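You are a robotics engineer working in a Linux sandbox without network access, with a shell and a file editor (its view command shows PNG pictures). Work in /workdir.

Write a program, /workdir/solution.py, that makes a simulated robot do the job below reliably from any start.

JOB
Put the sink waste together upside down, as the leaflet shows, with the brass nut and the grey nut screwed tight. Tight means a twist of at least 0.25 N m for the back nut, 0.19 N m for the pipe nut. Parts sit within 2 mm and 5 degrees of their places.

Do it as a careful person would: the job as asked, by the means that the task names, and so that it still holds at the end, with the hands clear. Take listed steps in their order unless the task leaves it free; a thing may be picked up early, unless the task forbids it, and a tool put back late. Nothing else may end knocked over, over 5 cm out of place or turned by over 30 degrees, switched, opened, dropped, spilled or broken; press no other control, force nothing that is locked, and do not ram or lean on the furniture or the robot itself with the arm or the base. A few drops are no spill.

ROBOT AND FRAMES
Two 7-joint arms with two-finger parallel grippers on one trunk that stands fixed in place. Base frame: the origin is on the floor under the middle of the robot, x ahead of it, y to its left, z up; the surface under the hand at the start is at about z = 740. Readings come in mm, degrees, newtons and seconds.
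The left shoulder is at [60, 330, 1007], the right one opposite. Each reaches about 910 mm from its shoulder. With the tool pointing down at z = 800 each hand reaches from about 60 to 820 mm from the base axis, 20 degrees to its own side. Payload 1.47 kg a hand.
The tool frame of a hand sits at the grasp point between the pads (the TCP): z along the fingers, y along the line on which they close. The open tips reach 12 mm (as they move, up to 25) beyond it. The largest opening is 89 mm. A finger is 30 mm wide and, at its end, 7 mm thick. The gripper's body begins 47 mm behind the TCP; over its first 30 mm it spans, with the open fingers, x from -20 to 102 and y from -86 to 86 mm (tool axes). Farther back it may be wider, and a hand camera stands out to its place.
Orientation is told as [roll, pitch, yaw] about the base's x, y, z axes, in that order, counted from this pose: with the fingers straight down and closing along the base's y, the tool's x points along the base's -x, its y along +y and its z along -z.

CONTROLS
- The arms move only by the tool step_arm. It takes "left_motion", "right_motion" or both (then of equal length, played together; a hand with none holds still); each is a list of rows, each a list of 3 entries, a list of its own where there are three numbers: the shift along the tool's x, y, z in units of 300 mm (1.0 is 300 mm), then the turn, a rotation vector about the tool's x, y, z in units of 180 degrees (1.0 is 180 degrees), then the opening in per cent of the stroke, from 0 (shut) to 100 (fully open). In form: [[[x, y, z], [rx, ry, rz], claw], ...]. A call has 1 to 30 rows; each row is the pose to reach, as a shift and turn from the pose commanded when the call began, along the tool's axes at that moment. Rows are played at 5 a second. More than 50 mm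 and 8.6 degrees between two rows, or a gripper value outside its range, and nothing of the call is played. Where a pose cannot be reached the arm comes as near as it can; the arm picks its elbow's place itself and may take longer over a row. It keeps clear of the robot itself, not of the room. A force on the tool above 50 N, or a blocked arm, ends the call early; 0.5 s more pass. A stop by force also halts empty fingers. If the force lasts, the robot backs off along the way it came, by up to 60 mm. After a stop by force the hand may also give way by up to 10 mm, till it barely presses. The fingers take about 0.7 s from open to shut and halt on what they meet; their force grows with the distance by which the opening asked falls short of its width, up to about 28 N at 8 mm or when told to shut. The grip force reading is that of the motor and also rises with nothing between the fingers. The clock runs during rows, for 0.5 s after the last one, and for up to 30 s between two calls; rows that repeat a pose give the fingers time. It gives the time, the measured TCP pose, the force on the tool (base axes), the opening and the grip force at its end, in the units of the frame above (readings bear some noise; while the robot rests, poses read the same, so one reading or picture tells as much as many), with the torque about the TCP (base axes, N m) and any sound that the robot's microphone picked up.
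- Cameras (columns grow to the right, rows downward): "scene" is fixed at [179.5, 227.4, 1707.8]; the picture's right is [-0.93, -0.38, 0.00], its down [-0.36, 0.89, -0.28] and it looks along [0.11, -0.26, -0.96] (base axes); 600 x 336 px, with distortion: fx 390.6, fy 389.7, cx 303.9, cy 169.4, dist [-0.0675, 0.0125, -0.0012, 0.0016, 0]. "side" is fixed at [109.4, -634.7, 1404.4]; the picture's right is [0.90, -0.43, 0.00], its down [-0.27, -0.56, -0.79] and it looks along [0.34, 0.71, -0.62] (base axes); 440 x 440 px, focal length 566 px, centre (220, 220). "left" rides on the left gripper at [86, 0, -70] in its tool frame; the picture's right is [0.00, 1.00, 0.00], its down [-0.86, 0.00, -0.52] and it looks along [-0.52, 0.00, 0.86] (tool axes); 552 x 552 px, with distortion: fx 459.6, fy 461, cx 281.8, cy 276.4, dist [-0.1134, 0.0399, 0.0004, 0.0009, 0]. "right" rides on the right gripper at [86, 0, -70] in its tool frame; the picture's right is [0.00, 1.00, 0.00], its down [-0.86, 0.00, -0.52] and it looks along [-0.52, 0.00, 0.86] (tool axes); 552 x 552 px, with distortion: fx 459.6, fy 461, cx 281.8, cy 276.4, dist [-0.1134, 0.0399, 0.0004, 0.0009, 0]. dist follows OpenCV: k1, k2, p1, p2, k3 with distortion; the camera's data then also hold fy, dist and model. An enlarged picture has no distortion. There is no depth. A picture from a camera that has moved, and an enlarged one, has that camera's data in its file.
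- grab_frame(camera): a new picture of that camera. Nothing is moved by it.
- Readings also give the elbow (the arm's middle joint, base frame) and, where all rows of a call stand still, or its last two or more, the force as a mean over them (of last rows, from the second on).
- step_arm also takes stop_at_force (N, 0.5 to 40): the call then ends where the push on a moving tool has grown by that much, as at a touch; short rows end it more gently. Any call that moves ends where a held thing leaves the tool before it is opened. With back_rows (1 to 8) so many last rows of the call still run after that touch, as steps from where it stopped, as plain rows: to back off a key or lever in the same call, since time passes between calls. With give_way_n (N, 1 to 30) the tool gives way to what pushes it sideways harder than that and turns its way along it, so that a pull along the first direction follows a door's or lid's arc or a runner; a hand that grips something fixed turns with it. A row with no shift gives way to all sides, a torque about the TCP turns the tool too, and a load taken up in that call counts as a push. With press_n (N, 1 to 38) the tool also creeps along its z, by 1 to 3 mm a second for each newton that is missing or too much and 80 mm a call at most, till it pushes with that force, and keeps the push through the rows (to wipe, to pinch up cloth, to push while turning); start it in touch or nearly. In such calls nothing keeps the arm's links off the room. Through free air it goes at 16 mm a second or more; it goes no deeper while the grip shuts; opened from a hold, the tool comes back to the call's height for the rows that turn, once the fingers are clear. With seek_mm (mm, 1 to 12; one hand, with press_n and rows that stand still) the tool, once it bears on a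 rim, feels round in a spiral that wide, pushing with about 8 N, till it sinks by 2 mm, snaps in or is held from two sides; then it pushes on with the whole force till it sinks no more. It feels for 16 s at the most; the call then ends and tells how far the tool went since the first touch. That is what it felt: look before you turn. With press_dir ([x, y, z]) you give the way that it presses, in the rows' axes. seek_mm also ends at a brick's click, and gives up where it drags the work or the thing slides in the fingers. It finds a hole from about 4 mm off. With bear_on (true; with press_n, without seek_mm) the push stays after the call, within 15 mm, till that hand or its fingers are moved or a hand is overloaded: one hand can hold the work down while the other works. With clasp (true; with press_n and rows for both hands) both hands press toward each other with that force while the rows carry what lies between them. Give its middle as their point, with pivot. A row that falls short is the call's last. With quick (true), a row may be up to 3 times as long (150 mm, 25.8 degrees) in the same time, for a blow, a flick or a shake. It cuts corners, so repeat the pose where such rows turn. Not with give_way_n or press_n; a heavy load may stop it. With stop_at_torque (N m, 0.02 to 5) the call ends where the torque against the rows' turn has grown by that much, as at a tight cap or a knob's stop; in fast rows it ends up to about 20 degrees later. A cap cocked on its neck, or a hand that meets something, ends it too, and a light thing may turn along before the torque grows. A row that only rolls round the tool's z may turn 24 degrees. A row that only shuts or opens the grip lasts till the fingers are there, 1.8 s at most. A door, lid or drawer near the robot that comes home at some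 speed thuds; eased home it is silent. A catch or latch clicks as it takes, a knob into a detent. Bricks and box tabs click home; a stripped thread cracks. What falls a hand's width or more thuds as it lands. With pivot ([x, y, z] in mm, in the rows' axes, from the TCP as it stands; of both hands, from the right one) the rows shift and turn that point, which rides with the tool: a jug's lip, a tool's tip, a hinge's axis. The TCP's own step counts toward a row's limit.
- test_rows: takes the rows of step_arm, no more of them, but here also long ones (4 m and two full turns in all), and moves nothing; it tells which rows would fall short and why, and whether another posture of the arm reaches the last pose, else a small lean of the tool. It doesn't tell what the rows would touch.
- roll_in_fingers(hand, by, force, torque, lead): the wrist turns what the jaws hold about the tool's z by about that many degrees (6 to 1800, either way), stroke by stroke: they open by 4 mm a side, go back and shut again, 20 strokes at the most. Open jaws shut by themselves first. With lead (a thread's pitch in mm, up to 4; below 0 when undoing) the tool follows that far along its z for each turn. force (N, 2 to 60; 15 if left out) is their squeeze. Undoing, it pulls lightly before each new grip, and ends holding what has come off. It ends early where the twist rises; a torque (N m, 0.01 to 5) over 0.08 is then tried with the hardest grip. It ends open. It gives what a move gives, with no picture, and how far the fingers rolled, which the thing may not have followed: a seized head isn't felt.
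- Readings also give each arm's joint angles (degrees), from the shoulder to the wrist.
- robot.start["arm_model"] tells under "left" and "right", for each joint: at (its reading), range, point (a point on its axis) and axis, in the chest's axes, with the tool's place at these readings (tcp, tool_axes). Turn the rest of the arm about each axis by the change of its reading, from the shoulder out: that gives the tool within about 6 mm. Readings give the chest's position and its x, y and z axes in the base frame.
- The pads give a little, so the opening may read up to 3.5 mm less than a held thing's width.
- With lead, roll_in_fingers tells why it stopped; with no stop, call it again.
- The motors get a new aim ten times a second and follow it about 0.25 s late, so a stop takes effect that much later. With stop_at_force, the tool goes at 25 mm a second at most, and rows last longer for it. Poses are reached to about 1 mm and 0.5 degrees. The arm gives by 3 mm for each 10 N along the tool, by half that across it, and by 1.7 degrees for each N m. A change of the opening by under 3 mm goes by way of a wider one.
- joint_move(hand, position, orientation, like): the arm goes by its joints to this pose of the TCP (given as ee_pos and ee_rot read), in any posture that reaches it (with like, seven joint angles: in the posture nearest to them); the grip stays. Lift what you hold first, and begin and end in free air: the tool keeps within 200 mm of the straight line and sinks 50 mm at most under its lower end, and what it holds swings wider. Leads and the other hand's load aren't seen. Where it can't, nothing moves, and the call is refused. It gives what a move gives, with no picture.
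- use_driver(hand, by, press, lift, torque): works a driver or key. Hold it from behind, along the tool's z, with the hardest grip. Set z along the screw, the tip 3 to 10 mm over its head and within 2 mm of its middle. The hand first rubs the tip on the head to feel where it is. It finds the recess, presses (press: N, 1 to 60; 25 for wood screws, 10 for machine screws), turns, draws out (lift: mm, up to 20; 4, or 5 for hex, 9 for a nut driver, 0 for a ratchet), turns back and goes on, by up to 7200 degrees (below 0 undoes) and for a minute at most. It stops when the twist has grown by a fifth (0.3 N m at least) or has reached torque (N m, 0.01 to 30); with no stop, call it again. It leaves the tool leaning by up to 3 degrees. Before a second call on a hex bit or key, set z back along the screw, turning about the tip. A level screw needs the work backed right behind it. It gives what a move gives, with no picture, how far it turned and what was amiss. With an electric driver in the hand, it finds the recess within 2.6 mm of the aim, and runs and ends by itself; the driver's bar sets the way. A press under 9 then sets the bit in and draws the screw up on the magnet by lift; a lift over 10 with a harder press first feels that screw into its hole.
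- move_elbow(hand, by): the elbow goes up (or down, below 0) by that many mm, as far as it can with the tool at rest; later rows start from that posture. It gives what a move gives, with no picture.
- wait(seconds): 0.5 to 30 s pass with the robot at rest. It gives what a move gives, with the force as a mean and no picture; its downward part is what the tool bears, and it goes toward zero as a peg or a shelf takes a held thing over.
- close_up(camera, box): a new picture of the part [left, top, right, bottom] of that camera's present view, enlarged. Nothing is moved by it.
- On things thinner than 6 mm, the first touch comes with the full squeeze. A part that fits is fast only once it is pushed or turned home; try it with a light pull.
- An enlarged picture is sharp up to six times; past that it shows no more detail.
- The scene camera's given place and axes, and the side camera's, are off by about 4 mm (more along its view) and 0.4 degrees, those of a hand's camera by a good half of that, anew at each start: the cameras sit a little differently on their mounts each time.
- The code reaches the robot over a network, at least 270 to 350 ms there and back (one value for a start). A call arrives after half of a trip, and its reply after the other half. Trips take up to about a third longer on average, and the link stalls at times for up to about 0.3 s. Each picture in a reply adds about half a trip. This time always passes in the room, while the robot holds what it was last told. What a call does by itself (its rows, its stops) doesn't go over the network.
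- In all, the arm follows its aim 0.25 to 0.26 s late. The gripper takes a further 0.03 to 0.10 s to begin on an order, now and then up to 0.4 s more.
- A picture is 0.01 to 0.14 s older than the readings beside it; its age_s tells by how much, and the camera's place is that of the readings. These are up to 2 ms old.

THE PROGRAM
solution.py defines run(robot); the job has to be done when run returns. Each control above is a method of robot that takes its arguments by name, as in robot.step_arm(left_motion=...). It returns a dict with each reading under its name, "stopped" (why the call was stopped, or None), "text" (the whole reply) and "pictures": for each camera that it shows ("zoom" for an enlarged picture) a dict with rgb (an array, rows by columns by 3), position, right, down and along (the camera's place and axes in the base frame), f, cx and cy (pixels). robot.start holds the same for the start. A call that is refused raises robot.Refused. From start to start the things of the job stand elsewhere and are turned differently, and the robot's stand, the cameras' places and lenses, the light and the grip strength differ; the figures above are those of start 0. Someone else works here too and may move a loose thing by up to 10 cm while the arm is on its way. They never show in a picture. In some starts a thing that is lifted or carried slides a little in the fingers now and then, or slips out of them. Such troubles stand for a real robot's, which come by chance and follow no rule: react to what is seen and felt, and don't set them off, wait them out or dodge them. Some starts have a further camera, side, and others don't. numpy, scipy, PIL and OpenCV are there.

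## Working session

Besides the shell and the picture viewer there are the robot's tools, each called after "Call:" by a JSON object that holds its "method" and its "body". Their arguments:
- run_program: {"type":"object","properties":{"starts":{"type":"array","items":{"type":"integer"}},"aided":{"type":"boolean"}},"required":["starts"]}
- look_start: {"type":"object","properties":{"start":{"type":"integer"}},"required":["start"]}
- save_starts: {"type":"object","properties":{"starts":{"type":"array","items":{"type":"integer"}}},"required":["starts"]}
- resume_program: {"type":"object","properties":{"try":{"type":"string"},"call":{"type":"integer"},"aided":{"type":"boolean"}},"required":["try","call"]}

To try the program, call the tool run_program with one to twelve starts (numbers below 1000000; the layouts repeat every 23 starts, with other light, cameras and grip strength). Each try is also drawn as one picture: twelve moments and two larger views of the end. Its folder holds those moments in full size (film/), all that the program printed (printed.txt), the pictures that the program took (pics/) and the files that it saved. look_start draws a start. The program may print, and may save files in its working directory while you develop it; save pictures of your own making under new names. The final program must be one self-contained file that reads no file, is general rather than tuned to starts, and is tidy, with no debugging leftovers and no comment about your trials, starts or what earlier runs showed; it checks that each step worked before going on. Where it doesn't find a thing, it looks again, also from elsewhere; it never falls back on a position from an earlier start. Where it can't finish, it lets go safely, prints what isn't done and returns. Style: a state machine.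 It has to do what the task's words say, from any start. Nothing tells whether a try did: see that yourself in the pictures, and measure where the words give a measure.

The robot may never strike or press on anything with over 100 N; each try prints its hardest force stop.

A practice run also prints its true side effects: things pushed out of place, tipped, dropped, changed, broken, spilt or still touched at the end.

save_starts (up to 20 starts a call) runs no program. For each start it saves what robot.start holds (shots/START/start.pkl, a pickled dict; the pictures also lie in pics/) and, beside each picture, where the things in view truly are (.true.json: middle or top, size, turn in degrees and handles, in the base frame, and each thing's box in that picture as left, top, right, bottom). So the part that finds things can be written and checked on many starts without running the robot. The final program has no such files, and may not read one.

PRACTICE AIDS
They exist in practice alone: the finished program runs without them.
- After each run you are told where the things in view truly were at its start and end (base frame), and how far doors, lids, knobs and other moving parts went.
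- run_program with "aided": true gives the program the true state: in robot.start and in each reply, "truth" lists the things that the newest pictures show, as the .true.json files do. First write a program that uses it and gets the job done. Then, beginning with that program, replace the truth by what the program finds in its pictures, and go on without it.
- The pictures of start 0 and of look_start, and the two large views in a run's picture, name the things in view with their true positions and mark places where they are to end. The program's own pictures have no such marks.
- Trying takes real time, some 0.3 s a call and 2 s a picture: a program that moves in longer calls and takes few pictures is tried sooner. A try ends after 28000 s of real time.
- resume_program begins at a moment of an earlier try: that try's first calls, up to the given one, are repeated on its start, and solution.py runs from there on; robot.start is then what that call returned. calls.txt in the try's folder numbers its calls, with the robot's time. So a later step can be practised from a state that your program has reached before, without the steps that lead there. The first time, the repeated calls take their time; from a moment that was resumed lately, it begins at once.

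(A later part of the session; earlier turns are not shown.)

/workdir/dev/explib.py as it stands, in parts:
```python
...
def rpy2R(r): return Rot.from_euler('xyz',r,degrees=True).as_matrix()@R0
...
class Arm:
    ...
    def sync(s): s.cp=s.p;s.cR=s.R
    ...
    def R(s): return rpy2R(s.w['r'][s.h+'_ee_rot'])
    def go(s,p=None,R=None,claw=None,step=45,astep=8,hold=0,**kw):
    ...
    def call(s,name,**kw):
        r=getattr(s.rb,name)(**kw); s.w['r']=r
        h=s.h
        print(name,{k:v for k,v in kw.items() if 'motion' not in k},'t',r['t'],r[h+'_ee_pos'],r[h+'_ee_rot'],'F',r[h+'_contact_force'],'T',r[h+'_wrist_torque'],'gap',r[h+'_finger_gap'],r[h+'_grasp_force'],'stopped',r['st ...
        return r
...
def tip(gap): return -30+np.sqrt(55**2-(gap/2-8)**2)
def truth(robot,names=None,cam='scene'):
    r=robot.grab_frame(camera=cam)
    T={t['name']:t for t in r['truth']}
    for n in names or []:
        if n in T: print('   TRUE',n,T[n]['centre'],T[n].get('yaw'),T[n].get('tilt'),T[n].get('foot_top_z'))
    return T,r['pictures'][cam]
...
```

```bash
cd /workdir; d=$(ls -d runs/* | tail -1); grep -E '^(step_arm|wait|roll|   TRUE|stopped)' $d/printed.txt | grep -v -E 'board|fibre' | cut -c1-190 | sed 's/stopped None \[\]//'
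```

```text
step_arm {} t 64.8 [380.8, -9.3, 794.9] [-0.1, -0.1, 0.2] F [0.3, 1.6, 0.1] T [0.01, -0.02, 0.01] gap 75.2 0.1 
   TRUE back nut [381.0, -10.0, 777.0] -90.0 0 [769.0, 784.0]
   TRUE sink waste [381.0, -10.0, 771.0] -90.0 0 [748.0, 794.0]
step_arm {} t 69.3 [380.5, -10.7, 792.9] [0.1, -0.1, 120.0] F [0.0, 0.6, -0.2] T [-0.01, 0.0, 0.0] gap 75.2 0.1 
step_arm {} t 71.1 [380.7, -10.6, 793.0] [0.1, -0.1, 119.9] F [0.0, 0.3, 0.9] T [0.02, 0.02, -0.01] gap 61.8 27.4 
step_arm {} t 72.5 [380.8, -10.8, 792.9] [-0.1, -0.1, 119.9] F [-1.9, 2.6, 9.3] T [0.06, 0.0, -0.01] gap 61.1 27.8 
step_arm {'stop_at_torque': 0.35} t 76.3 [380.3, -11.3, 792.2] [0.0, -0.1, 0.2] F [-1.9, 2.4, 10.3] T [0.16, 0.07, 0.05] gap 61.1 27.4 
wait {'seconds': 1} t 78.2 [380.3, -11.3, 792.2] [0.0, -0.1, 0.1] F [-2.7, 1.7, 10.4] T [0.12, 0.07, 0.06] gap 61.1 27.7 
step_arm {} t 79.5 [380.3, -11.3, 792.2] [0.0, -0.1, 0.2] F [-0.6, 2.2, 4.7] T [0.04, 0.04, -0.03] gap 61.1 27.9 
step_arm {} t 81.3 [380.3, -11.3, 792.2] [0.0, -0.1, 0.2] F [0.1, 0.1, -0.6] T [0.0, -0.01, 0.03] gap 74.8 0.0 
   TRUE back nut [382.0, -11.0, 776.0] 150.0 0 [768.0, 783.0]
   TRUE sink waste [382.0, -11.0, 771.0] -92.0 0 [748.0, 794.0]
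step_arm {} t 85.8 [382.9, -9.9, 791.2] [0.1, -0.2, 119.6] F [-0.6, 0.1, 0.8] T [0.03, -0.01, 0.03] gap 74.8 0.0 
step_arm {} t 87.8 [382.7, -10.4, 792.2] [0.1, -0.1, 120.0] F [-0.4, 1.1, 1.9] T [-0.01, 0.01, -0.03] gap 61.4 28.1 
step_arm {} t 89.3 [383.0, -10.9, 792.1] [0.0, 0.0, 120.0] F [-2.3, 3.9, 14.1] T [0.04, 0.1, 0.0] gap 61.4 28.3 
step_arm {'stop_at_torque': 0.35} t 93.2 [383.3, -11.1, 791.4] [0.0, 0.1, 0.0] F [-2.8, 3.7, 12.7] T [0.1, 0.08, 0.03] gap 61.4 27.6 
wait {'seconds': 1} t 95.0 [383.3, -11.2, 791.4] [0.0, 0.1, 0.0] F [-2.2, 3.2, 12.5] T [0.12, 0.07, 0.05] gap 61.4 27.8 
step_arm {} t 96.3 [383.3, -11.1, 791.4] [0.0, 0.0, 0.0] F [1.0, -1.7, 5.6] T [0.13, 0.02, 0.01] gap 61.4 27.5 
step_arm {} t 98.1 [383.3, -11.1, 791.4] [0.0, 0.1, 0.0] F [-0.5, 0.2, 0.2] T [0.01, 0.0, 0.02] gap 74.9 0.0 
   TRUE back nut [383.0, -11.0, 775.0] 31.0 0 [768.0, 783.0]
   TRUE sink waste [383.0, -11.0, 771.0] -91.0 0 [748.0, 794.0]
step_arm {} t 102.9 [382.0, -10.1, 789.8] [0.2, -0.2, 119.9] F [-0.3, 0.3, -0.1] T [-0.03, 0.0, -0.01] gap 74.9 0.1 
step_arm {} t 104.5 [382.8, -10.6, 791.3] [0.1, 0.0, 119.8] F [-1.4, 1.8, 6.4] T [0.02, 0.01, 0.0] gap 62.0 28.4 
step_arm {} t 105.9 [382.8, -10.6, 791.2] [0.0, 0.1, 119.8] F [-2.2, 3.3, 12.6] T [0.04, 0.03, -0.02] gap 62.0 28.0 
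step_arm {'stop_at_torque': 0.35} t 109.8 [384.0, -12.2, 790.3] [-0.1, -0.1, 0.0] F [1.5, -1.4, 9.5] T [0.29, -0.06, 0.04] gap 62.0 29.0 
wait {'seconds': 1} t 111.6 [384.0, -12.2, 790.3] [-0.1, 0.0, -0.1] F [1.2, -0.8, 10.4] T [0.3, -0.06, 0.04] gap 62.0 27.9 
step_arm {} t 112.9 [383.5, -11.8, 790.3] [-0.2, 0.0, -0.2] F [1.3, -2.7, 6.2] T [0.25, -0.07, -0.05] gap 62.0 28.0 
step_arm {} t 114.7 [383.4, -11.7, 790.7] [-0.1, 0.1, -0.2] F [0.3, -0.4, 0.0] T [0.01, -0.01, -0.01] gap 74.4 0.0 
   TRUE back nut [383.0, -12.0, 774.0] -89.0 0 [767.0, 782.0]
   TRUE sink waste [383.0, -12.0, 771.0] -94.0 0 [748.0, 794.0]
step_arm {} t 119.4 [381.9, -10.3, 787.0] [0.0, 0.1, 120.1] F [-0.7, -0.3, 0.1] T [-0.01, 0.0, -0.01] gap 74.4 0.0 
step_arm {} t 121.4 [382.8, -11.7, 790.8] [0.0, 0.2, 120.1] F [0.9, 0.1, 6.2] T [0.01, 0.02, -0.01] gap 61.2 27.4 
step_arm {} t 122.9 [382.9, -11.8, 790.7] [0.0, 0.2, 120.1] F [-2.5, 5.6, 19.8] T [0.05, 0.14, -0.01] gap 61.2 27.6 
step_arm {'stop_at_torque': 0.35} t 126.8 [383.9, -12.2, 789.9] [-0.1, -0.1, 0.1] F [0.8, 1.5, 14.9] T [0.15, -0.04, 0.03] gap 61.2 27.2 
wait {'seconds': 1} t 128.8 [383.8, -12.2, 789.9] [-0.1, -0.3, 0.1] F [1.1, 1.0, 15.4] T [0.23, 0.12, 0.03] gap 61.2 27.2 
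step_arm {} t 130.0 [383.5, -11.9, 790.0] [-0.1, -0.3, 0.1] F [1.8, -2.0, 6.4] T [0.18, 0.0, -0.04] gap 61.2 27.7 
step_arm {} t 131.9 [383.5, -11.8, 790.0] [-0.1, -0.2, 0.1] F [0.7, -0.4, 0.3] T [0.02, 0.0, 0.0] gap 74.9 0.0 
   TRUE back nut [383.0, -12.0, 774.0] 149.0 0 [766.0, 781.0]
   TRUE sink waste [383.0, -12.0, 771.0] -94.0 0 [748.0, 794.0]
step_arm {} t 136.5 [382.3, -10.8, 786.8] [0.2, -0.2, 119.9] F [0.5, 0.2, -0.6] T [0.01, 0.01, 0.02] gap 74.9 0.1 
step_arm {} t 138.3 [382.7, -11.8, 789.8] [0.0, -0.2, 119.8] F [-1.6, 1.3, 9.4] T [-0.12, 0.05, 0.03] gap 61.0 27.7 
step_arm {} t 139.8 [382.7, -11.8, 789.8] [0.0, -0.1, 119.8] F [-2.0, 3.4, 18.2] T [0.01, 0.15, -0.01] gap 61.0 27.7 
step_arm {'stop_at_torque': 0.35} t 143.6 [384.0, -12.9, 789.1] [0.0, -0.1, 0.3] F [1.9, 0.7, 15.6] T [0.04, -0.06, 0.01] gap 61.0 28.1 
wait {'seconds': 1} t 145.5 [383.9, -13.0, 789.1] [0.0, -0.1, 0.3] F [2.5, 0.8, 15.0] T [-0.02, -0.07, 0.04] gap 61.0 28.4 
step_arm {} t 146.7 [383.5, -12.5, 789.1] [0.0, 0.0, 0.2] F [2.3, -2.1, 5.7] T [0.0, -0.08, 0.03] gap 61.0 27.6 
step_arm {} t 148.7 [383.5, -12.4, 789.2] [0.0, 0.0, 0.2] F [-0.7, 1.2, -0.8] T [0.02, -0.01, -0.01] gap 74.7 0.0 
   TRUE back nut [382.0, -12.0, 773.0] 32.0 0 [765.0, 780.0]
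   TRUE sink waste [382.0, -12.0, 771.0] -93.0 0 [748.0, 794.0]
step_arm {} t 153.4 [380.0, -10.2, 784.5] [-0.1, -0.3, 119.6] F [-0.3, 0.4, 0.3] T [-0.02, 0.01, -0.01] gap 74.7 0.1 
step_arm {} t 155.0 [379.5, -10.4, 784.9] [-0.1, -0.3, 119.7] F [-0.3, -0.1, -0.2] T [-0.03, -0.03, -0.02] gap 68.1 27.5 
step_arm {} t 156.5 [379.6, -10.5, 784.8] [-0.1, -0.3, 119.7] F [-1.8, 3.5, 9.6] T [0.03, 0.04, -0.03] gap 68.1 28.1 
step_arm {'stop_at_torque': 0.35} t 160.3 [381.6, -12.0, 783.6] [-0.1, -0.1, -0.1] F [0.8, -1.8, 5.9] T [0.1, -0.01, 0.04] gap 68.1 27.9 
wait {'seconds': 1} t 162.2 [381.6, -12.0, 783.6] [-0.1, -0.1, -0.1] F [1.8, -2.0, 6.4] T [0.05, 0.03, 0.03] gap 68.1 27.8 
step_arm {} t 163.4 [381.0, -11.2, 783.7] [-0.1, 0.0, -0.2] F [2.0, -1.3, 3.0] T [0.05, 0.0, -0.05] gap 68.1 28.0 
step_arm {} t 164.8 [380.7, -10.5, 781.8] [0.3, 0.2, -0.2] F [0.8, 0.4, -0.1] T [0.0, 0.01, -0.03] gap 73.7 0.0 
   TRUE back nut [378.0, -11.0, 772.0] -87.0 0 [765.0, 780.0]
   TRUE sink waste [378.0, -11.0, 771.0] -97.0 0 [748.0, 794.0]
step_arm {} t 169.7 [376.8, -10.7, 788.7] [0.1, 0.0, 119.9] F [-0.9, -0.2, -0.6] T [0.02, 0.02, 0.01] gap 73.7 0.2 
step_arm {} t 171.5 [377.0, -10.7, 788.8] [0.1, 0.0, 119.8] F [0.6, -0.6, 0.0] T [-0.04, -0.03, 0.04] gap 61.7 28.0 
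step_arm {} t 172.9 [377.0, -10.9, 788.7] [0.0, 0.0, 119.8] F [-2.3, 4.3, 9.2] T [0.04, 0.04, 0.0] gap 61.7 27.9 
step_arm {'stop_at_torque': 0.35} t 176.7 [378.6, -11.9, 787.7] [-0.2, -0.2, -0.1] F [2.0, -0.8, 8.9] T [0.19, -0.03, 0.05] gap 61.7 28.0 
wait {'seconds': 1} t 178.6 [378.6, -11.9, 787.7] [-0.2, -0.2, -0.1] F [0.7, -0.6, 9.4] T [0.22, -0.02, 0.05] gap 61.7 27.5 
step_arm {} t 179.8 [378.0, -11.1, 787.7] [-0.2, 0.0, -0.3] F [0.5, -1.6, 4.6] T [0.18, -0.03, -0.05] gap 61.7 27.8 
step_arm {} t 181.3 [377.5, -10.3, 785.5] [-0.2, 0.0, -0.3] F [0.1, -0.8, 0.3] T [0.02, 0.02, 0.0] gap 75.2 0.1 
   TRUE back nut [377.0, -11.0, 771.0] 152.0 0 [764.0, 779.0]
   TRUE sink waste [377.0, -11.0, 771.0] -98.0 0 [748.0, 794.0]
step_arm {} t 186.1 [377.1, -11.1, 787.7] [0.1, 0.2, 120.4] F [0.7, 0.1, 0.0] T [0.01, -0.02, -0.02] gap 75.2 0.1 
step_arm {} t 188.0 [377.1, -10.9, 787.8] [0.1, 0.0, 120.4] F [0.9, 0.1, -0.2] T [0.0, 0.02, -0.02] gap 61.1 28.2 
step_arm {} t 189.5 [377.2, -11.0, 787.7] [0.1, 0.0, 120.3] F [-2.9, 3.9, 10.0] T [0.04, 0.08, -0.04] gap 61.1 27.6 
step_arm {'stop_at_torque': 0.35} t 193.3 [377.4, -11.9, 787.0] [0.0, -0.3, 0.3] F [-0.4, 1.1, 7.6] T [0.07, 0.07, 0.03] gap 61.1 27.0 
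wait {'seconds': 1} t 195.1 [377.4, -11.9, 786.9] [0.0, -0.3, 0.3] F [0.2, 1.5, 7.7] T [0.09, 0.03, 0.07] gap 61.1 27.4 
step_arm {} t 196.3 [377.4, -11.9, 787.0] [0.0, -0.3, 0.3] F [0.3, -1.3, 3.3] T [0.09, 0.05, 0.06] gap 61.1 26.9 
step_arm {} t 197.8 [377.0, -10.8, 784.9] [-0.2, 0.2, 0.3] F [0.2, 0.1, -0.4] T [0.01, -0.02, 0.03] gap 74.5 0.1 
   TRUE back nut [378.0, -12.0, 771.0] 33.0 0 [763.0, 778.0]
   TRUE sink waste [378.0, -12.0, 771.0] -99.0 0 [748.0, 794.0]
step_arm {} t 202.3 [377.6, -12.4, 787.5] [-0.4, -0.3, 119.8] F [0.0, -0.5, 0.0] T [0.04, 0.04, -0.01] gap 74.5 0.0 
step_arm {} t 204.7 [377.8, -12.5, 787.7] [-0.5, -0.2, 119.8] F [0.4, 0.4, 0.3] T [-0.01, 0.03, 0.01] gap 61.8 27.4 
step_arm {} t 206.1 [378.6, -14.0, 786.8] [-0.2, 0.0, 119.6] F [-1.8, 4.2, 16.9] T [-0.04, 0.24, -0.03] gap 61.8 27.8 
step_arm {'stop_at_torque': 0.35} t 210.0 [377.9, -14.7, 785.9] [0.0, -0.4, -0.2] F [-1.9, 4.3, 15.6] T [-0.08, 0.04, 0.03] gap 61.8 27.1 
wait {'seconds': 1} t 211.9 [377.9, -14.8, 785.9] [0.0, -0.4, -0.2] F [-2.5, 4.8, 15.8] T [-0.06, 0.05, 0.02] gap 61.8 27.5 
step_arm {} t 213.1 [377.9, -14.8, 786.0] [0.0, -0.4, -0.2] F [1.0, -0.5, 4.1] T [-0.11, -0.03, 0.02] gap 61.8 27.3 
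step_arm {} t 215.0 [377.9, -14.8, 786.0] [0.0, -0.4, -0.2] F [-0.5, -0.4, 0.1] T [0.0, 0.04, -0.01] gap 74.1 0.0 
   TRUE back nut [379.0, -15.0, 770.0] -87.0 0 [762.0, 777.0]
   TRUE sink waste [379.0, -15.0, 771.0] -101.0 0 [748.0, 794.0]
step_arm {} t 219.7 [378.7, -13.3, 783.6] [0.0, -0.4, 120.2] F [-0.2, -0.4, 0.0] T [-0.01, 0.01, 0.0] gap 74.1 0.0 
step_arm {} t 221.4 [379.2, -14.2, 786.0] [0.0, 0.0, 120.1] F [-1.3, 2.1, 6.6] T [0.09, -0.03, 0.03] gap 61.7 28.0 
step_arm {} t 222.9 [379.4, -14.5, 785.8] [-0.1, 0.0, 120.1] F [-4.2, 8.0, 25.3] T [0.09, 0.16, 0.01] gap 61.7 27.8 
step_arm {'stop_at_torque': 0.35} t 226.7 [380.2, -15.3, 784.9] [-0.1, -0.2, 0.2] F [0.1, -1.0, 18.6] T [0.46, -0.08, -0.06] gap 61.7 28.2 
wait {'seconds': 1} t 228.6 [380.3, -16.2, 785.0] [-0.1, -0.2, 0.1] F [0.7, -0.6, 19.6] T [0.6, -0.06, -0.05] gap 61.7 27.7 
step_arm {} t 229.8 [380.1, -15.2, 785.4] [0.0, 0.0, 0.2] F [2.2, -2.9, 6.5] T [0.14, -0.1, -0.02] gap 61.7 27.5 
step_arm {} t 231.8 [379.8, -14.7, 785.4] [0.0, 0.1, 0.2] F [-0.6, -1.0, 0.1] T [-0.01, -0.01, 0.01] gap 75.4 0.0 
   TRUE back nut [380.0, -15.0, 769.0] 153.0 0 [762.0, 777.0]
   TRUE sink waste [380.0, -15.0, 771.0] -103.0 0 [748.0, 794.0]
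step_arm {} t 236.3 [378.7, -13.5, 781.2] [0.2, -0.2, 119.9] F [0.5, 0.5, -0.8] T [0.01, -0.02, -0.02] gap 75.4 0.1 
step_arm {} t 237.8 [378.8, -13.6, 781.2] [0.2, -0.2, 119.8] F [-0.2, 0.9, 1.1] T [-0.05, 0.01, -0.02] gap 66.8 27.8 
step_arm {} t 239.5 [379.3, -14.5, 779.3] [0.0, 0.0, 119.9] F [-1.5, 3.8, 14.5] T [0.11, -0.03, -0.02] gap 66.8 28.0 
step_arm {'stop_at_torque': 0.35} t 245.3 [380.2, -15.2, 777.7] [-0.1, -0.1, 0.2] F [-0.6, -1.7, 12.8] T [0.36, -0.02, 0.06] gap 67.0 27.7 
wait {'seconds': 1} t 247.1 [380.3, -15.3, 777.7] [-0.1, -0.1, 0.0] F [0.3, -2.6, 10.1] T [-0.15, -0.05, -0.06] gap 67.0 27.9 
step_arm {} t 248.4 [379.7, -14.3, 777.9] [0.0, 0.0, 0.0] F [0.4, -0.2, 5.8] T [-0.1, -0.03, 0.05] gap 67.0 27.4 
step_arm {} t 250.3 [379.6, -13.9, 777.9] [0.0, 0.1, 0.0] F [-1.8, 1.0, 0.3] T [0.01, -0.02, 0.0] gap 74.0 0.0 
   TRUE back nut [379.0, -14.0, 769.0] 34.0 0 [761.0, 776.0]
   TRUE sink waste [379.0, -14.0, 771.0] -179.0 0 [748.0, 794.0]
step_arm {} t 255.0 [378.0, -12.5, 783.3] [-0.2, -0.3, 119.9] F [-0.3, 0.2, -0.2] T [0.04, 0.02, -0.01] gap 74.0 0.1 
step_arm {} t 257.0 [378.3, -13.5, 785.1] [-0.1, -0.2, 119.7] F [-1.3, 1.9, 5.0] T [-0.1, 0.09, -0.03] gap 61.2 28.1 
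step_arm {} t 258.4 [379.2, -14.9, 784.9] [0.0, 0.1, 119.6] F [-3.5, 6.4, 23.6] T [0.08, 0.15, -0.01] gap 61.2 28.4 
step_arm {'stop_at_torque': 0.35} t 262.3 [380.6, -16.0, 784.0] [0.0, -0.5, -0.1] F [1.6, 0.1, 19.2] T [0.64, 0.02, -0.03] gap 61.2 27.5 
wait {'seconds': 1} t 264.1 [380.7, -16.2, 784.0] [0.0, -0.3, -0.1] F [2.0, 2.1, 19.4] T [0.72, 0.06, 0.05] gap 61.2 28.2 
step_arm {} t 265.3 [379.8, -15.3, 784.2] [0.0, -0.1, -0.1] F [0.8, 1.1, 10.7] T [0.23, 0.07, 0.0] gap 61.2 27.8 
step_arm {} t 267.2 [379.5, -15.0, 784.2] [0.0, 0.0, -0.1] F [-0.8, -0.1, 1.5] T [0.02, 0.04, 0.02] gap 75.1 0.1 
   TRUE back nut [379.0, -15.0, 768.0] -86.0 0 [761.0, 776.0]
   TRUE sink waste [379.0, -15.0, 771.0] -180.0 0 [748.0, 794.0]
step_arm {} t 271.9 [377.9, -12.8, 780.5] [-0.1, -0.1, 120.2] F [-0.7, -1.3, 0.0] T [0.01, 0.03, 0.0] gap 75.1 0.1 
step_arm {} t 274.1 [379.1, -14.1, 784.3] [-0.1, 0.1, 120.2] F [0.2, 1.8, 8.8] T [-0.03, 0.12, 0.02] gap 61.9 27.5 
step_arm {} t 275.6 [379.1, -14.2, 784.2] [-0.1, 0.3, 120.2] F [-2.1, 8.4, 27.2] T [0.05, 0.22, 0.06] gap 61.9 27.7 
step_arm {'stop_at_torque': 0.35} t 279.8 [379.6, -17.2, 783.6] [-0.1, -0.5, 0.2] F [-1.5, 1.5, 21.2] T [-0.56, 0.09, 0.14] gap 61.9 27.8 
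wait {'seconds': 1} t 281.6 [380.3, -17.7, 783.5] [-0.1, -0.6, 0.0] F [2.1, -4.6, 17.9] T [0.44, -0.07, -0.12] gap 61.9 27.9 
step_arm {} t 282.9 [379.4, -15.5, 783.8] [0.0, -0.3, 0.0] F [1.6, -3.2, 8.3] T [0.2, 0.0, -0.03] gap 61.9 27.4 
step_arm {} t 285.2 [379.3, -15.2, 783.8] [0.0, -0.3, 0.0] F [-0.7, 0.1, -0.1] T [0.0, -0.02, 0.01] gap 74.3 0.0 
   TRUE back nut [379.0, -15.0, 767.0] 154.0 0 [760.0, 775.0]
   TRUE sink waste [379.0, -15.0, 771.0] 157.0 0 [748.0, 794.0]
step_arm {} t 290.0 [377.5, -12.4, 778.1] [0.4, -0.5, 120.0] F [-1.0, 0.5, -0.4] T [-0.02, -0.03, -0.01] gap 74.3 0.1 
step_arm {} t 291.9 [377.3, -12.7, 778.2] [0.4, -0.5, 119.9] F [0.4, -0.4, 2.8] T [-0.04, 0.07, -0.03] gap 66.6 28.1 
step_arm {} t 293.4 [377.5, -13.5, 777.5] [-0.3, -0.4, 120.0] F [-3.3, 5.6, 17.9] T [0.23, -0.14, 0.1] gap 66.6 28.3 
step_arm {'stop_at_torque': 0.35} t 297.2 [380.7, -15.1, 776.2] [-1.0, -0.2, 0.4] F [3.2, 0.8, 15.4] T [-0.4, -0.01, 0.18] gap 67.3 27.7 
wait {'seconds': 1} t 299.1 [380.7, -15.1, 776.2] [-1.0, -0.2, 0.3] F [3.4, 0.9, 14.2] T [-0.42, -0.06, 0.15] gap 67.3 28.0 
step_arm {} t 300.3 [379.2, -14.6, 776.5] [-0.7, -0.1, 0.1] F [2.2, -0.4, 6.6] T [-0.38, -0.07, 0.09] gap 67.3 27.1 
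step_arm {} t 302.2 [379.0, -14.3, 776.4] [-0.9, -0.1, 0.1] F [0.0, -0.3, -0.7] T [0.02, -0.01, 0.0] gap 74.2 0.1 
   TRUE back nut [376.0, -15.0, 767.0] 35.0 0 [760.0, 775.0]
   TRUE sink waste [376.0, -15.0, 771.0] 39.0 0 [748.0, 794.0]
```

```bash
cd /workdir; tail -22 runs/012_start0/calls.txt; cat > dev/e1.py <<'E'
def row(d=(0,0,0),a=0,c=0): return [[x/300 for x in d],[0,0,a/180],c]
def press(L,N,it=3):
    for i in range(it):
        F=np.array(L.w['r'].get(L.h+'_mean force',L.w['r'][L.h+'_contact_force']))
        e=L.R.T@(F-[0,0,N]); d=e*[.15,.15,.3]
        if np.abs(e).max()<1.5: break
        L.call('step_arm',**{L.h+'_motion':[row(d/2)]+[row(d)]*3})
def run(robot):
    w={'r':robot.wait(seconds=0.5)}
    Rr=Arm(robot,'right',w);L=Arm(robot,'left',w)
    n='back nut'
    for N,ths in ((15,(.1,.15,.2,.25)),(25,(.2,.25,.3,.35)),(36,(.3,.35,.4,.45,.5))):
      for th in ths:
        T,_=truth(robot,[n,'sink waste'],'left')
        c=T[n]['centre']
        L.sync(); L.go([c[0],c[1],T[n]['foot_top_z'][0]+5+tip(62)],rpy2R([0,0,60]),claw=84,astep=8,hold=1)
        L.call('step_arm',left_motion=[row()]*2)
        press(L,N,4)
        r=L.call('step_arm',left_motion=[row((0,0,0),1*j) for j in range(1,21)],stop_at_torque=th)
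        st=r['stopped']
        print('RESULT',N,th,st)
        press(L,0,2)
        L.call('step_arm',left_motion=[row(c=84)]*2)
        if not st: break
    T,_=truth(robot,[n,'sink waste'],'left')
E
cat dev/explib.py dev/e1.py > solution.py
```

```text
134 258.4 s step_arm
135 262.3 s step_arm
136 264.1 s wait
137 265.3 s step_arm
138 267.2 s step_arm
139 267.5 s grab_frame
140 271.9 s step_arm
141 274.1 s step_arm
142 275.6 s step_arm
143 279.8 s step_arm
144 281.6 s wait
145 282.9 s step_arm
146 285.2 s step_arm
147 285.5 s grab_frame
148 290.0 s step_arm
149 291.9 s step_arm
150 293.4 s step_arm
151 297.2 s step_arm
152 299.1 s wait
153 300.3 s step_arm
154 302.2 s step_arm
155 302.6 s grab_frame
```

```bash
cd /workdir; ls; ls dev runs; cat dev/explib.py; cat dev/e1.py
```

```text
dev
pics
runs
shots
solution.py
start0
view
dev:
e1.py
explib.py
grid.py
list.py
mont.py
prof.py
rect.py
t0.py
t1.py
vis0.py

runs:
003_start0
004_start0
005_start0
006_start2
007_start0
008_start0
009_start0
010_start8
011_start0
012_start0
import numpy as np, cv2, pickle
from scipy.spatial.transform import Rotation as Rot
from PIL import Image
R0=np.diag([-1.,1.,-1.])
def rpy2R(r): return Rot.from_euler('xyz',r,degrees=True).as_matrix()@R0
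def R2rpy(R): return Rot.from_matrix(R@R0).as_euler('xyz',degrees=True)
class Arm:
    def __init__(s,rb,hand,world):
        s.rb=rb;s.h=hand;s.w=world;s.claw=100;s.sync()
    def sync(s): s.cp=s.p;s.cR=s.R
    @property
    def p(s): return np.array(s.w['r'][s.h+'_ee_pos'],float)
    @property
    def R(s): return rpy2R(s.w['r'][s.h+'_ee_rot'])
    def go(s,p=None,R=None,claw=None,step=45,astep=8,hold=0,**kw):
        p0,Ra=s.cp,s.cR
        p=p0 if p is None else np.array(p,float); R=Ra if R is None else R
        if claw is not None: s.claw=claw
        d=Ra.T@(p-p0); rv=Rot.from_matrix(Ra.T@R).as_rotvec(degrees=True)
        n=int(max(1,np.ceil(np.linalg.norm(d)/step),np.ceil(np.linalg.norm(rv)/astep)))
        if n+hold>30:
            s.go(p0+(p-p0)/2,Ra@Rot.from_rotvec(rv/2,degrees=True).as_matrix(),claw,step,astep,**kw)
            return s.go(p,R,claw,step,astep,hold,**kw)
        rows=[[list(d*k/n/300),list(rv*k/n/180),s.claw] for k in range(1,n+1)]
        rows+= [rows[-1]]*hold
        r=s.call('step_arm',**{s.h+'_motion':rows},**kw)
        s.cp,s.cR=p,R
        if r['stopped']: s.sync()
        print('     err',(s.p-s.cp).round(1),Rot.from_matrix(s.R@s.cR.T).as_rotvec(degrees=True).round(1))
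        return r
    def call(s,name,**kw):
        r=getattr(s.rb,name)(**kw); s.w['r']=r
        h=s.h
        print(name,{k:v for k,v in kw.items() if 'motion' not in k},'t',r['t'],r[h+'_ee_pos'],r[h+'_ee_rot'],'F',r[h+'_contact_force'],'T',r[h+'_wrist_torque'],'gap',r[h+'_finger_gap'],r[h+'_grasp_force'],'stopped',r['stopped'],list(r.get('pictures',{})))
        return r
def save(pic,name):
    Image.fromarray(pic['rgb']).save(name+'.png')
    pickle.dump(pic,open(name+'.pkl','wb'))
def proj(pic,P):
    P=np.atleast_2d(P)-pic['position']
    x=P@pic['right'];y=P@pic['down'];z=P@pic['along']
    x=x/z;y=y/z
    if 'dist' in pic:
        k1,k2,p1,p2,k3=pic['dist'];r2=x*x+y*y;f=1+k1*r2+k2*r2*r2+k3*r2**3
        x,y=x*f+2*p1*x*y+p2*(r2+2*x*x),y*f+p1*(r2+2*y*y)+2*p2*x*y
    return np.c_[pic['f']*x+pic['cx'],pic.get('fy',pic['f'])*y+pic['cy']]
CAM=np.array([86.,0,-70]); CAL=np.array([-0.518,0,0.855])
def zoom_at(robot,cam,pic,P,half):
    u,v=proj(pic,P)[0]
    z=(np.array(P)-pic['position'])@pic['along']
    h=half*pic['f']/z
    b=[int(max(0,u-h)),int(max(0,v-h)),int(min(551,u+h)),int(min(551,v+h))]
    return robot.close_up(camera=cam,box=b)['pictures']['zoom']
def aim(P,rpy,dist):
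    R=rpy2R(rpy)
    return np.array(P)-R@(CAM+CAL*dist),R
def tip(gap): return -30+np.sqrt(55**2-(gap/2-8)**2)
def truth(robot,names=None,cam='scene'):
    r=robot.grab_frame(camera=cam)
    T={t['name']:t for t in r['truth']}
    for n in names or []:
        if n in T: print('   TRUE',n,T[n]['centre'],T[n].get('yaw'),T[n].get('tilt'),T[n].get('foot_top_z'))
    return T,r['pictures'][cam]
def fine(a,p,R,**kw):
    a.go(p,R,hold=3,**kw)
    return a.go(p,R,hold=2)
def row(d=(0,0,0),a=0,c=0): return [[x/300 for x in d],[0,0,a/180],c]
def press(L,N,it=3):
    for i in range(it):
        F=np.array(L.w['r'].get(L.h+'_mean force',L.w['r'][L.h+'_contact_force']))
        e=L.R.T@(F-[0,0,N]); d=e*[.15,.15,.3]
        if np.abs(e).max()<1.5: break
        L.call('step_arm',**{L.h+'_motion':[row(d/2)]+[row(d)]*3})
def run(robot):
    w={'r':robot.wait(seconds=0.5)}
    Rr=Arm(robot,'right',w);L=Arm(robot,'left',w)
    n='back nut'
    for N,ths in ((15,(.1,.15,.2,.25)),(25,(.2,.25,.3,.35)),(36,(.3,.35,.4,.45,.5))):
      for th in ths:
        T,_=truth(robot,[n,'sink waste'],'left')
        c=T[n]['centre']
        L.sync(); L.go([c[0],c[1],T[n]['foot_top_z'][0]+5+tip(62)],rpy2R([0,0,60]),claw=84,astep=8,hold=1)
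        L.call('step_arm',left_motion=[row()]*2)
        press(L,N,4)
        r=L.call('step_arm',left_motion=[row((0,0,0),1*j) for j in range(1,21)],stop_at_torque=th)
        st=r['stopped']
        print('RESULT',N,th,st)
        press(L,0,2)
        L.call('step_arm',left_motion=[row(c=84)]*2)
        if not st: break
    T,_=truth(robot,[n,'sink waste'],'left')
```

```bash
cd /workdir; cat dev/vis0.py; cat dev/grid.py; cat dev/list.py
```

```text
import numpy as np, cv2
from scipy.spatial.transform import Rotation

UP = np.array([0.0, 0.0, 1.0])

def unit(v):
    return v / np.linalg.norm(v, axis=-1, keepdims=True)

def basis(axis):
    a = unit(np.cross(axis, [1.0, 0, 0] if abs(axis[0]) < 0.8 else [0, 1.0, 0]))
    return a, np.cross(axis, a)

class Shape:
    def __init__(self, outline, skip=(), limbs=()):
        self.outline = np.array(outline, float)
        self.height = self.outline[:, 1].max()
        self.radius = self.outline[:, 0].max()
        self.circles = np.array([c for k, c in enumerate(self.outline) if k not in skip])
        self.limbs = limbs
        mask = np.zeros((int(self.height * 10) + 21, int(self.radius * 10) + 21), np.uint8)
        cv2.fillPoly(mask, [np.round(self.outline * 10 + [0, 10]).astype(np.int32)], 1)
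        self.solid = cv2.erode(mask, np.ones((5, 5), np.uint8)) > 0

    def hides(self, foot, axis, points, eye):
        reach = np.concatenate([np.arange(0.4, 4, 0.4), np.arange(4, 2 * self.radius + self.height, 1.0)])
        rel = points - foot
        ray = unit(eye - points)
        z = (rel @ axis)[:, None] + (ray @ axis)[:, None] * reach
        d2 = (rel * rel).sum(1)[:, None] + 2 * (rel * ray).sum(1)[:, None] * reach + reach ** 2
        r = np.sqrt(np.maximum(d2 - z * z, 0))
        i = np.clip(np.round(z * 10 + 10), 0, self.solid.shape[0] - 1).astype(int)
        j = np.clip(np.round(r * 10), 0, self.solid.shape[1] - 1).astype(int)
        return self.solid[i, j].any(1)

    def edges(self, foot, axis, eye, spacing=2.0):
        a, b = basis(axis)
        pts, tans, ids = [], [], []
        for k, (r, z) in enumerate(self.circles):
            t = np.linspace(0, 2 * np.pi, int(2 * np.pi * r / spacing), endpoint=False)[:, None]
            pts.append(foot + z * axis + r * (np.cos(t) * a + np.sin(t) * b))
            tans.append(np.cos(t) * b - np.sin(t) * a)
            ids.append(np.full(len(t), k))
        to_eye = eye - foot - ((eye - foot) @ axis) * axis
        dist = np.linalg.norm(to_eye)
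        for k,(r, z0, z1) in enumerate(self.limbs):
            if dist > r + 5:
                z = np.arange(z0, z1, spacing)[:, None]
                e = to_eye / dist
                for side in (-1, 1):
                    out = e * r / dist + side * np.cross(axis, e) * np.sqrt(1 - (r / dist) ** 2)
                    pts.append(foot + z * axis + r * out)
                    tans.append(np.tile(axis, (len(z), 1)))
                    ids.append(np.full(len(z), 100+k))
        pts, tans, ids = np.vstack(pts), np.vstack(tans), np.concatenate(ids)
        keep = ~self.hides(foot, axis, pts, eye)
        return pts[keep], tans[keep], ids[keep]

class View:
    def __init__(self, pic):
        self.rgb = pic['rgb']
        self.img = np.sqrt(self.rgb.astype(np.float32) + 4) * 16
        self.eye = np.array(pic['position'], float)
        axes = np.array([pic['right'], pic['down'], pic['along']], float)
        u, _, vt = np.linalg.svd(axes)
        self.axes = u @ vt
        self.f = np.array([pic['f'], pic.get('fy', pic['f'])], float)
        self.c = np.array([pic['cx'], pic['cy']], float)
        self.dist = np.array(pic.get('dist', np.zeros(5)), float)

    def project(self, points):
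        q = (np.asarray(points) - self.eye) @ self.axes.T
        depth = np.maximum(q[..., 2], 1.0)
        x, y = q[..., 0] / depth, q[..., 1] / depth
        k1, k2, p1, p2, k3 = self.dist
        r2 = np.minimum(x * x + y * y, 1.5)
        g = 1 + r2 * (k1 + r2 * (k2 + r2 * k3))
        return np.stack([x * g + 2 * p1 * x * y + p2 * (r2 + 2 * x * x),
                         y * g + p1 * (r2 + 2 * y * y) + 2 * p2 * x * y], -1) * self.f + self.c

    def inside(self, uv, margin=2):
        h, w = self.rgb.shape[:2]
        return (uv[..., 0] > margin) & (uv[..., 0] < w - 1 - margin) & (uv[..., 1] > margin) & (uv[..., 1] < h - 1 - margin)

    def sample(self, uv, img=None):
        uv = uv.astype(np.float32)
        return cv2.remap(self.img if img is None else img, uv[..., 0], uv[..., 1], cv2.INTER_LINEAR, borderMode=cv2.BORDER_REPLICATE)

def measure(view, shape, foot, axis, span, spacing=2.0):
    """Edge candidates across each visible model edge: offsets in mm, strengths, Jacobian."""
    pts, tans, ids = shape.edges(foot, axis, view.eye, spacing)
    uv = view.project(pts)
    keep = view.inside(uv)
    pts, tans, ids, uv = pts[keep], tans[keep], ids[keep], uv[keep]
    along = view.project(pts + 0.1 * tans) - uv
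    along = unit(along)
    normal = along[:, ::-1] * [-1, 1]
    mid = foot + axis * shape.height / 2
    scale = view.f[0] / ((mid - view.eye) @ view.axes[2])
    step = 0.5 if span * scale < 12 else 1.0
    offs = np.arange(-np.ceil(span * scale / step) - 3, np.ceil(span * scale / step) + 4) * step
    line = uv[:, None] + offs[None, :, None] * normal[:, None]
    prof = sum(view.sample(line + s * scale * along[:, None]) for s in (-0.6, -0.2, 0.2, 0.6)) / 4
    prof = cv2.GaussianBlur(prof, (5, 1), 0.5 / step, sigmaY=0.01)
    g = np.linalg.norm(prof[:, 2:] - prof[:, :-2], axis=2) / (2 * step)
    l, m, r = g[:, :-2], g[:, 1:-1], g[:, 2:]
    peak = (m > l) & (m >= r)
    where = (offs[2:-2] + step * 0.5 * (l - r) / np.minimum(l - 2 * m + r, -1e-6) * peak) / scale
    strength = peak * m * m / (m * m + 5.0 ** 2)
    order = np.argsort(-strength, axis=1)[:, :6]
    where, strength = np.take_along_axis(where, order, 1), np.take_along_axis(strength, order, 1)
    grad = np.stack([((view.project(pts + 0.1 * e) - uv) * normal).sum(1) for e in np.eye(3)], 1) / (0.1 * scale)
    return dict(where=where, strength=strength, grad=grad, pts=pts, ids=ids, scale=scale, uv=uv)

def fit(views, shape, foot, axis, spans=(4, 2, 1), free_axis=True, final=0.15):
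    foot, axis = np.array(foot, float), np.array(axis, float)
    for span in spans:
        ms = [measure(v, shape, foot, axis, span) for v in views]
        where, strength, grad, pts = (np.vstack([m[k] for m in ms]) for k in ('where', 'strength', 'grad', 'pts'))
        mid = foot + axis * shape.height / 2
        a, b = basis(axis)
        J = np.c_[grad, (np.cross(a, pts - mid) * grad).sum(1) / 25, (np.cross(b, pts - mid) * grad).sum(1) / 25]
        if not free_axis: J[:, 3:] = 0
        d = np.zeros(5)
        for sigma in np.geomspace(span / 2, max(final, span / 8), 12):
            e = where - (J @ d)[:, None]
            w = strength * np.exp(-0.5 * (e / sigma) ** 2)
            wi = w.sum(1)
            d = d + np.linalg.solve((J.T * wi) @ J + 0.05 * np.eye(5), J.T @ (w * e).sum(1))
        axis = Rotation.from_rotvec((d[3] * a + d[4] * b) / 25).apply(axis)
        foot = mid + d[:3] - axis * shape.height / 2
    return foot, axis, w.max(1).mean()

def overlay(view, shape, foot, axis, up=2):
    im = cv2.resize(view.rgb, None, fx=up, fy=up, interpolation=cv2.INTER_CUBIC)
    pts, _, _ = shape.edges(foot, axis, view.eye, 1.5)
    for u, v in (view.project(pts) + 0.5) * up - 0.5:
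        cv2.circle(im, (int(u * 16), int(v * 16)), 14, (255, 0, 255), -1, cv2.LINE_AA, 4)
    return im

def ring(ri, ro, z0, z1, ci=0.8, co=0.5):
    return [(ri + ci, z0), (ro - co, z0), (ro, z0 + co), (ro, z1 - co), (ro - co, z1), (ri + ci, z1), (ri, z1 - ci), (ri, z0 + ci)]
SH = {
 'rubber washer': Shape(ring(25.6, 34, 0, 5)),
 'fibre washer': Shape(ring(25.6, 34, 0, 4)),
 'back nut': Shape([(26.4,0),(33.5,0),(34,.5),(34,2),(33.5,2.5),(30.5,2.5),(30.5,14.5),(30.2,15),(26.4,15),(25.4,14),(25.4,1)],skip=(5,6)),
 'collar seal': Shape([(12.9,0),(15.3,0),(15.9,.6),(15.9,7),(19.8,7),(20.3,7.5),(20.3,14.5),(19.8,15),(13.7,15),(12.9,14.2)],limbs=[(20.3,8,14)]),
 'tail pipe': Shape([(10.2,0),(11.9,0),(12.5,.6),(12.5,7),(20,7),(20.3,7.4),(20.3,9.6),(20,10),(16,10),(16,94.5),(15.5,95),(13.7,95),(13,94.2),(13,10),(9.5,10),(9.5,.7)],skip=(13,14),limbs=[(16,11,94),(12.5,1,7)]),
 'pipe nut': Shape([(22.3,0),(26.2,0),(26.5,.5),(26.5,25.5),(26.2,26),(17.2,26),(16.4,25.2),(16.4,23),(21.5,23),(21.5,.8)],skip=(1,3),limbs=[(26.6,1,25)]),
 'trap nut': Shape([(17.2,0),(26.2,0),(26.5,.5),(26.5,19.5),(26.2,20),(22.4,20),(21.55,19.2),(21.55,3),(17.2,3),(16.4,2.2),(16.4,.8)],skip=(1,3),limbs=[(26.6,1,19)]),
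 'cone seal': Shape([(17,0),(20.3,0),(20.9,.6),(20.9,8),(19.05,14),(16.25,14),(16.25,.8)],skip=(1,3),limbs=[(20.9,1,8)]),
 'sink waste': Shape([(20,0),(36.5,0),(37,.5),(37,2.5),(36.5,3),(24.5,3),(24.5,12),(25,12),(25,25.2),(24.2,26),(20.3,26),(20.3,34),(21,34),(21,45.2),(20.15,46),(17.15,46),(16.25,45.1),(16.25,26),(20,26)],skip=(0,1,6,7,11,12,18),limbs=[(25,12,25),(21,35,45)]),
}
import sys
from PIL import Image, ImageDraw
# usage: grid.py out cols size rot files...
out=sys.argv[1];cols=int(sys.argv[2]);S=int(sys.argv[3]);rot=int(sys.argv[4]);fs=sys.argv[5:]
rows=(len(fs)+cols-1)//cols
ims=[Image.open(f).convert('RGB') for f in fs]
H=max(int(S*i.size[1]/i.size[0]) for i in ims); H=min(H,S)
M=Image.new('RGB',(S*cols,H*rows))
for k,(f,im) in enumerate(zip(fs,ims)):
    im=im.rotate(rot); s=min(S/im.size[0],H/im.size[1]); im=im.resize((int(im.size[0]*s),int(im.size[1]*s)),Image.LANCZOS)
    ImageDraw.Draw(im).text((3,3),'/'.join(f.split('/')[-2:])[-44:],fill=(255,255,0))
    M.paste(im,(k%cols*S,k//cols*H))
M.save(out)
import json,glob,pickle,sys
for s in range(0,26):
    th={}
    for f in glob.glob(f'shots/{s}/pics/*.true.json'):
        for t in json.load(open(f))['things']: th[t['name']]=t
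    st=pickle.load(open(f'shots/{s}/start.pkl','rb'))
    print('==',s, list(st['pictures']), st['left_ee_pos'], st['right_ee_pos'], st['chest position'] if 'chest position' in st else '')
    for n in sorted(th):
        t=th[n]
        print('   ',n,t['centre'],t.get('size'),t.get('yaw'),t.get('tilt'),t.get('foot_top_z'))
```

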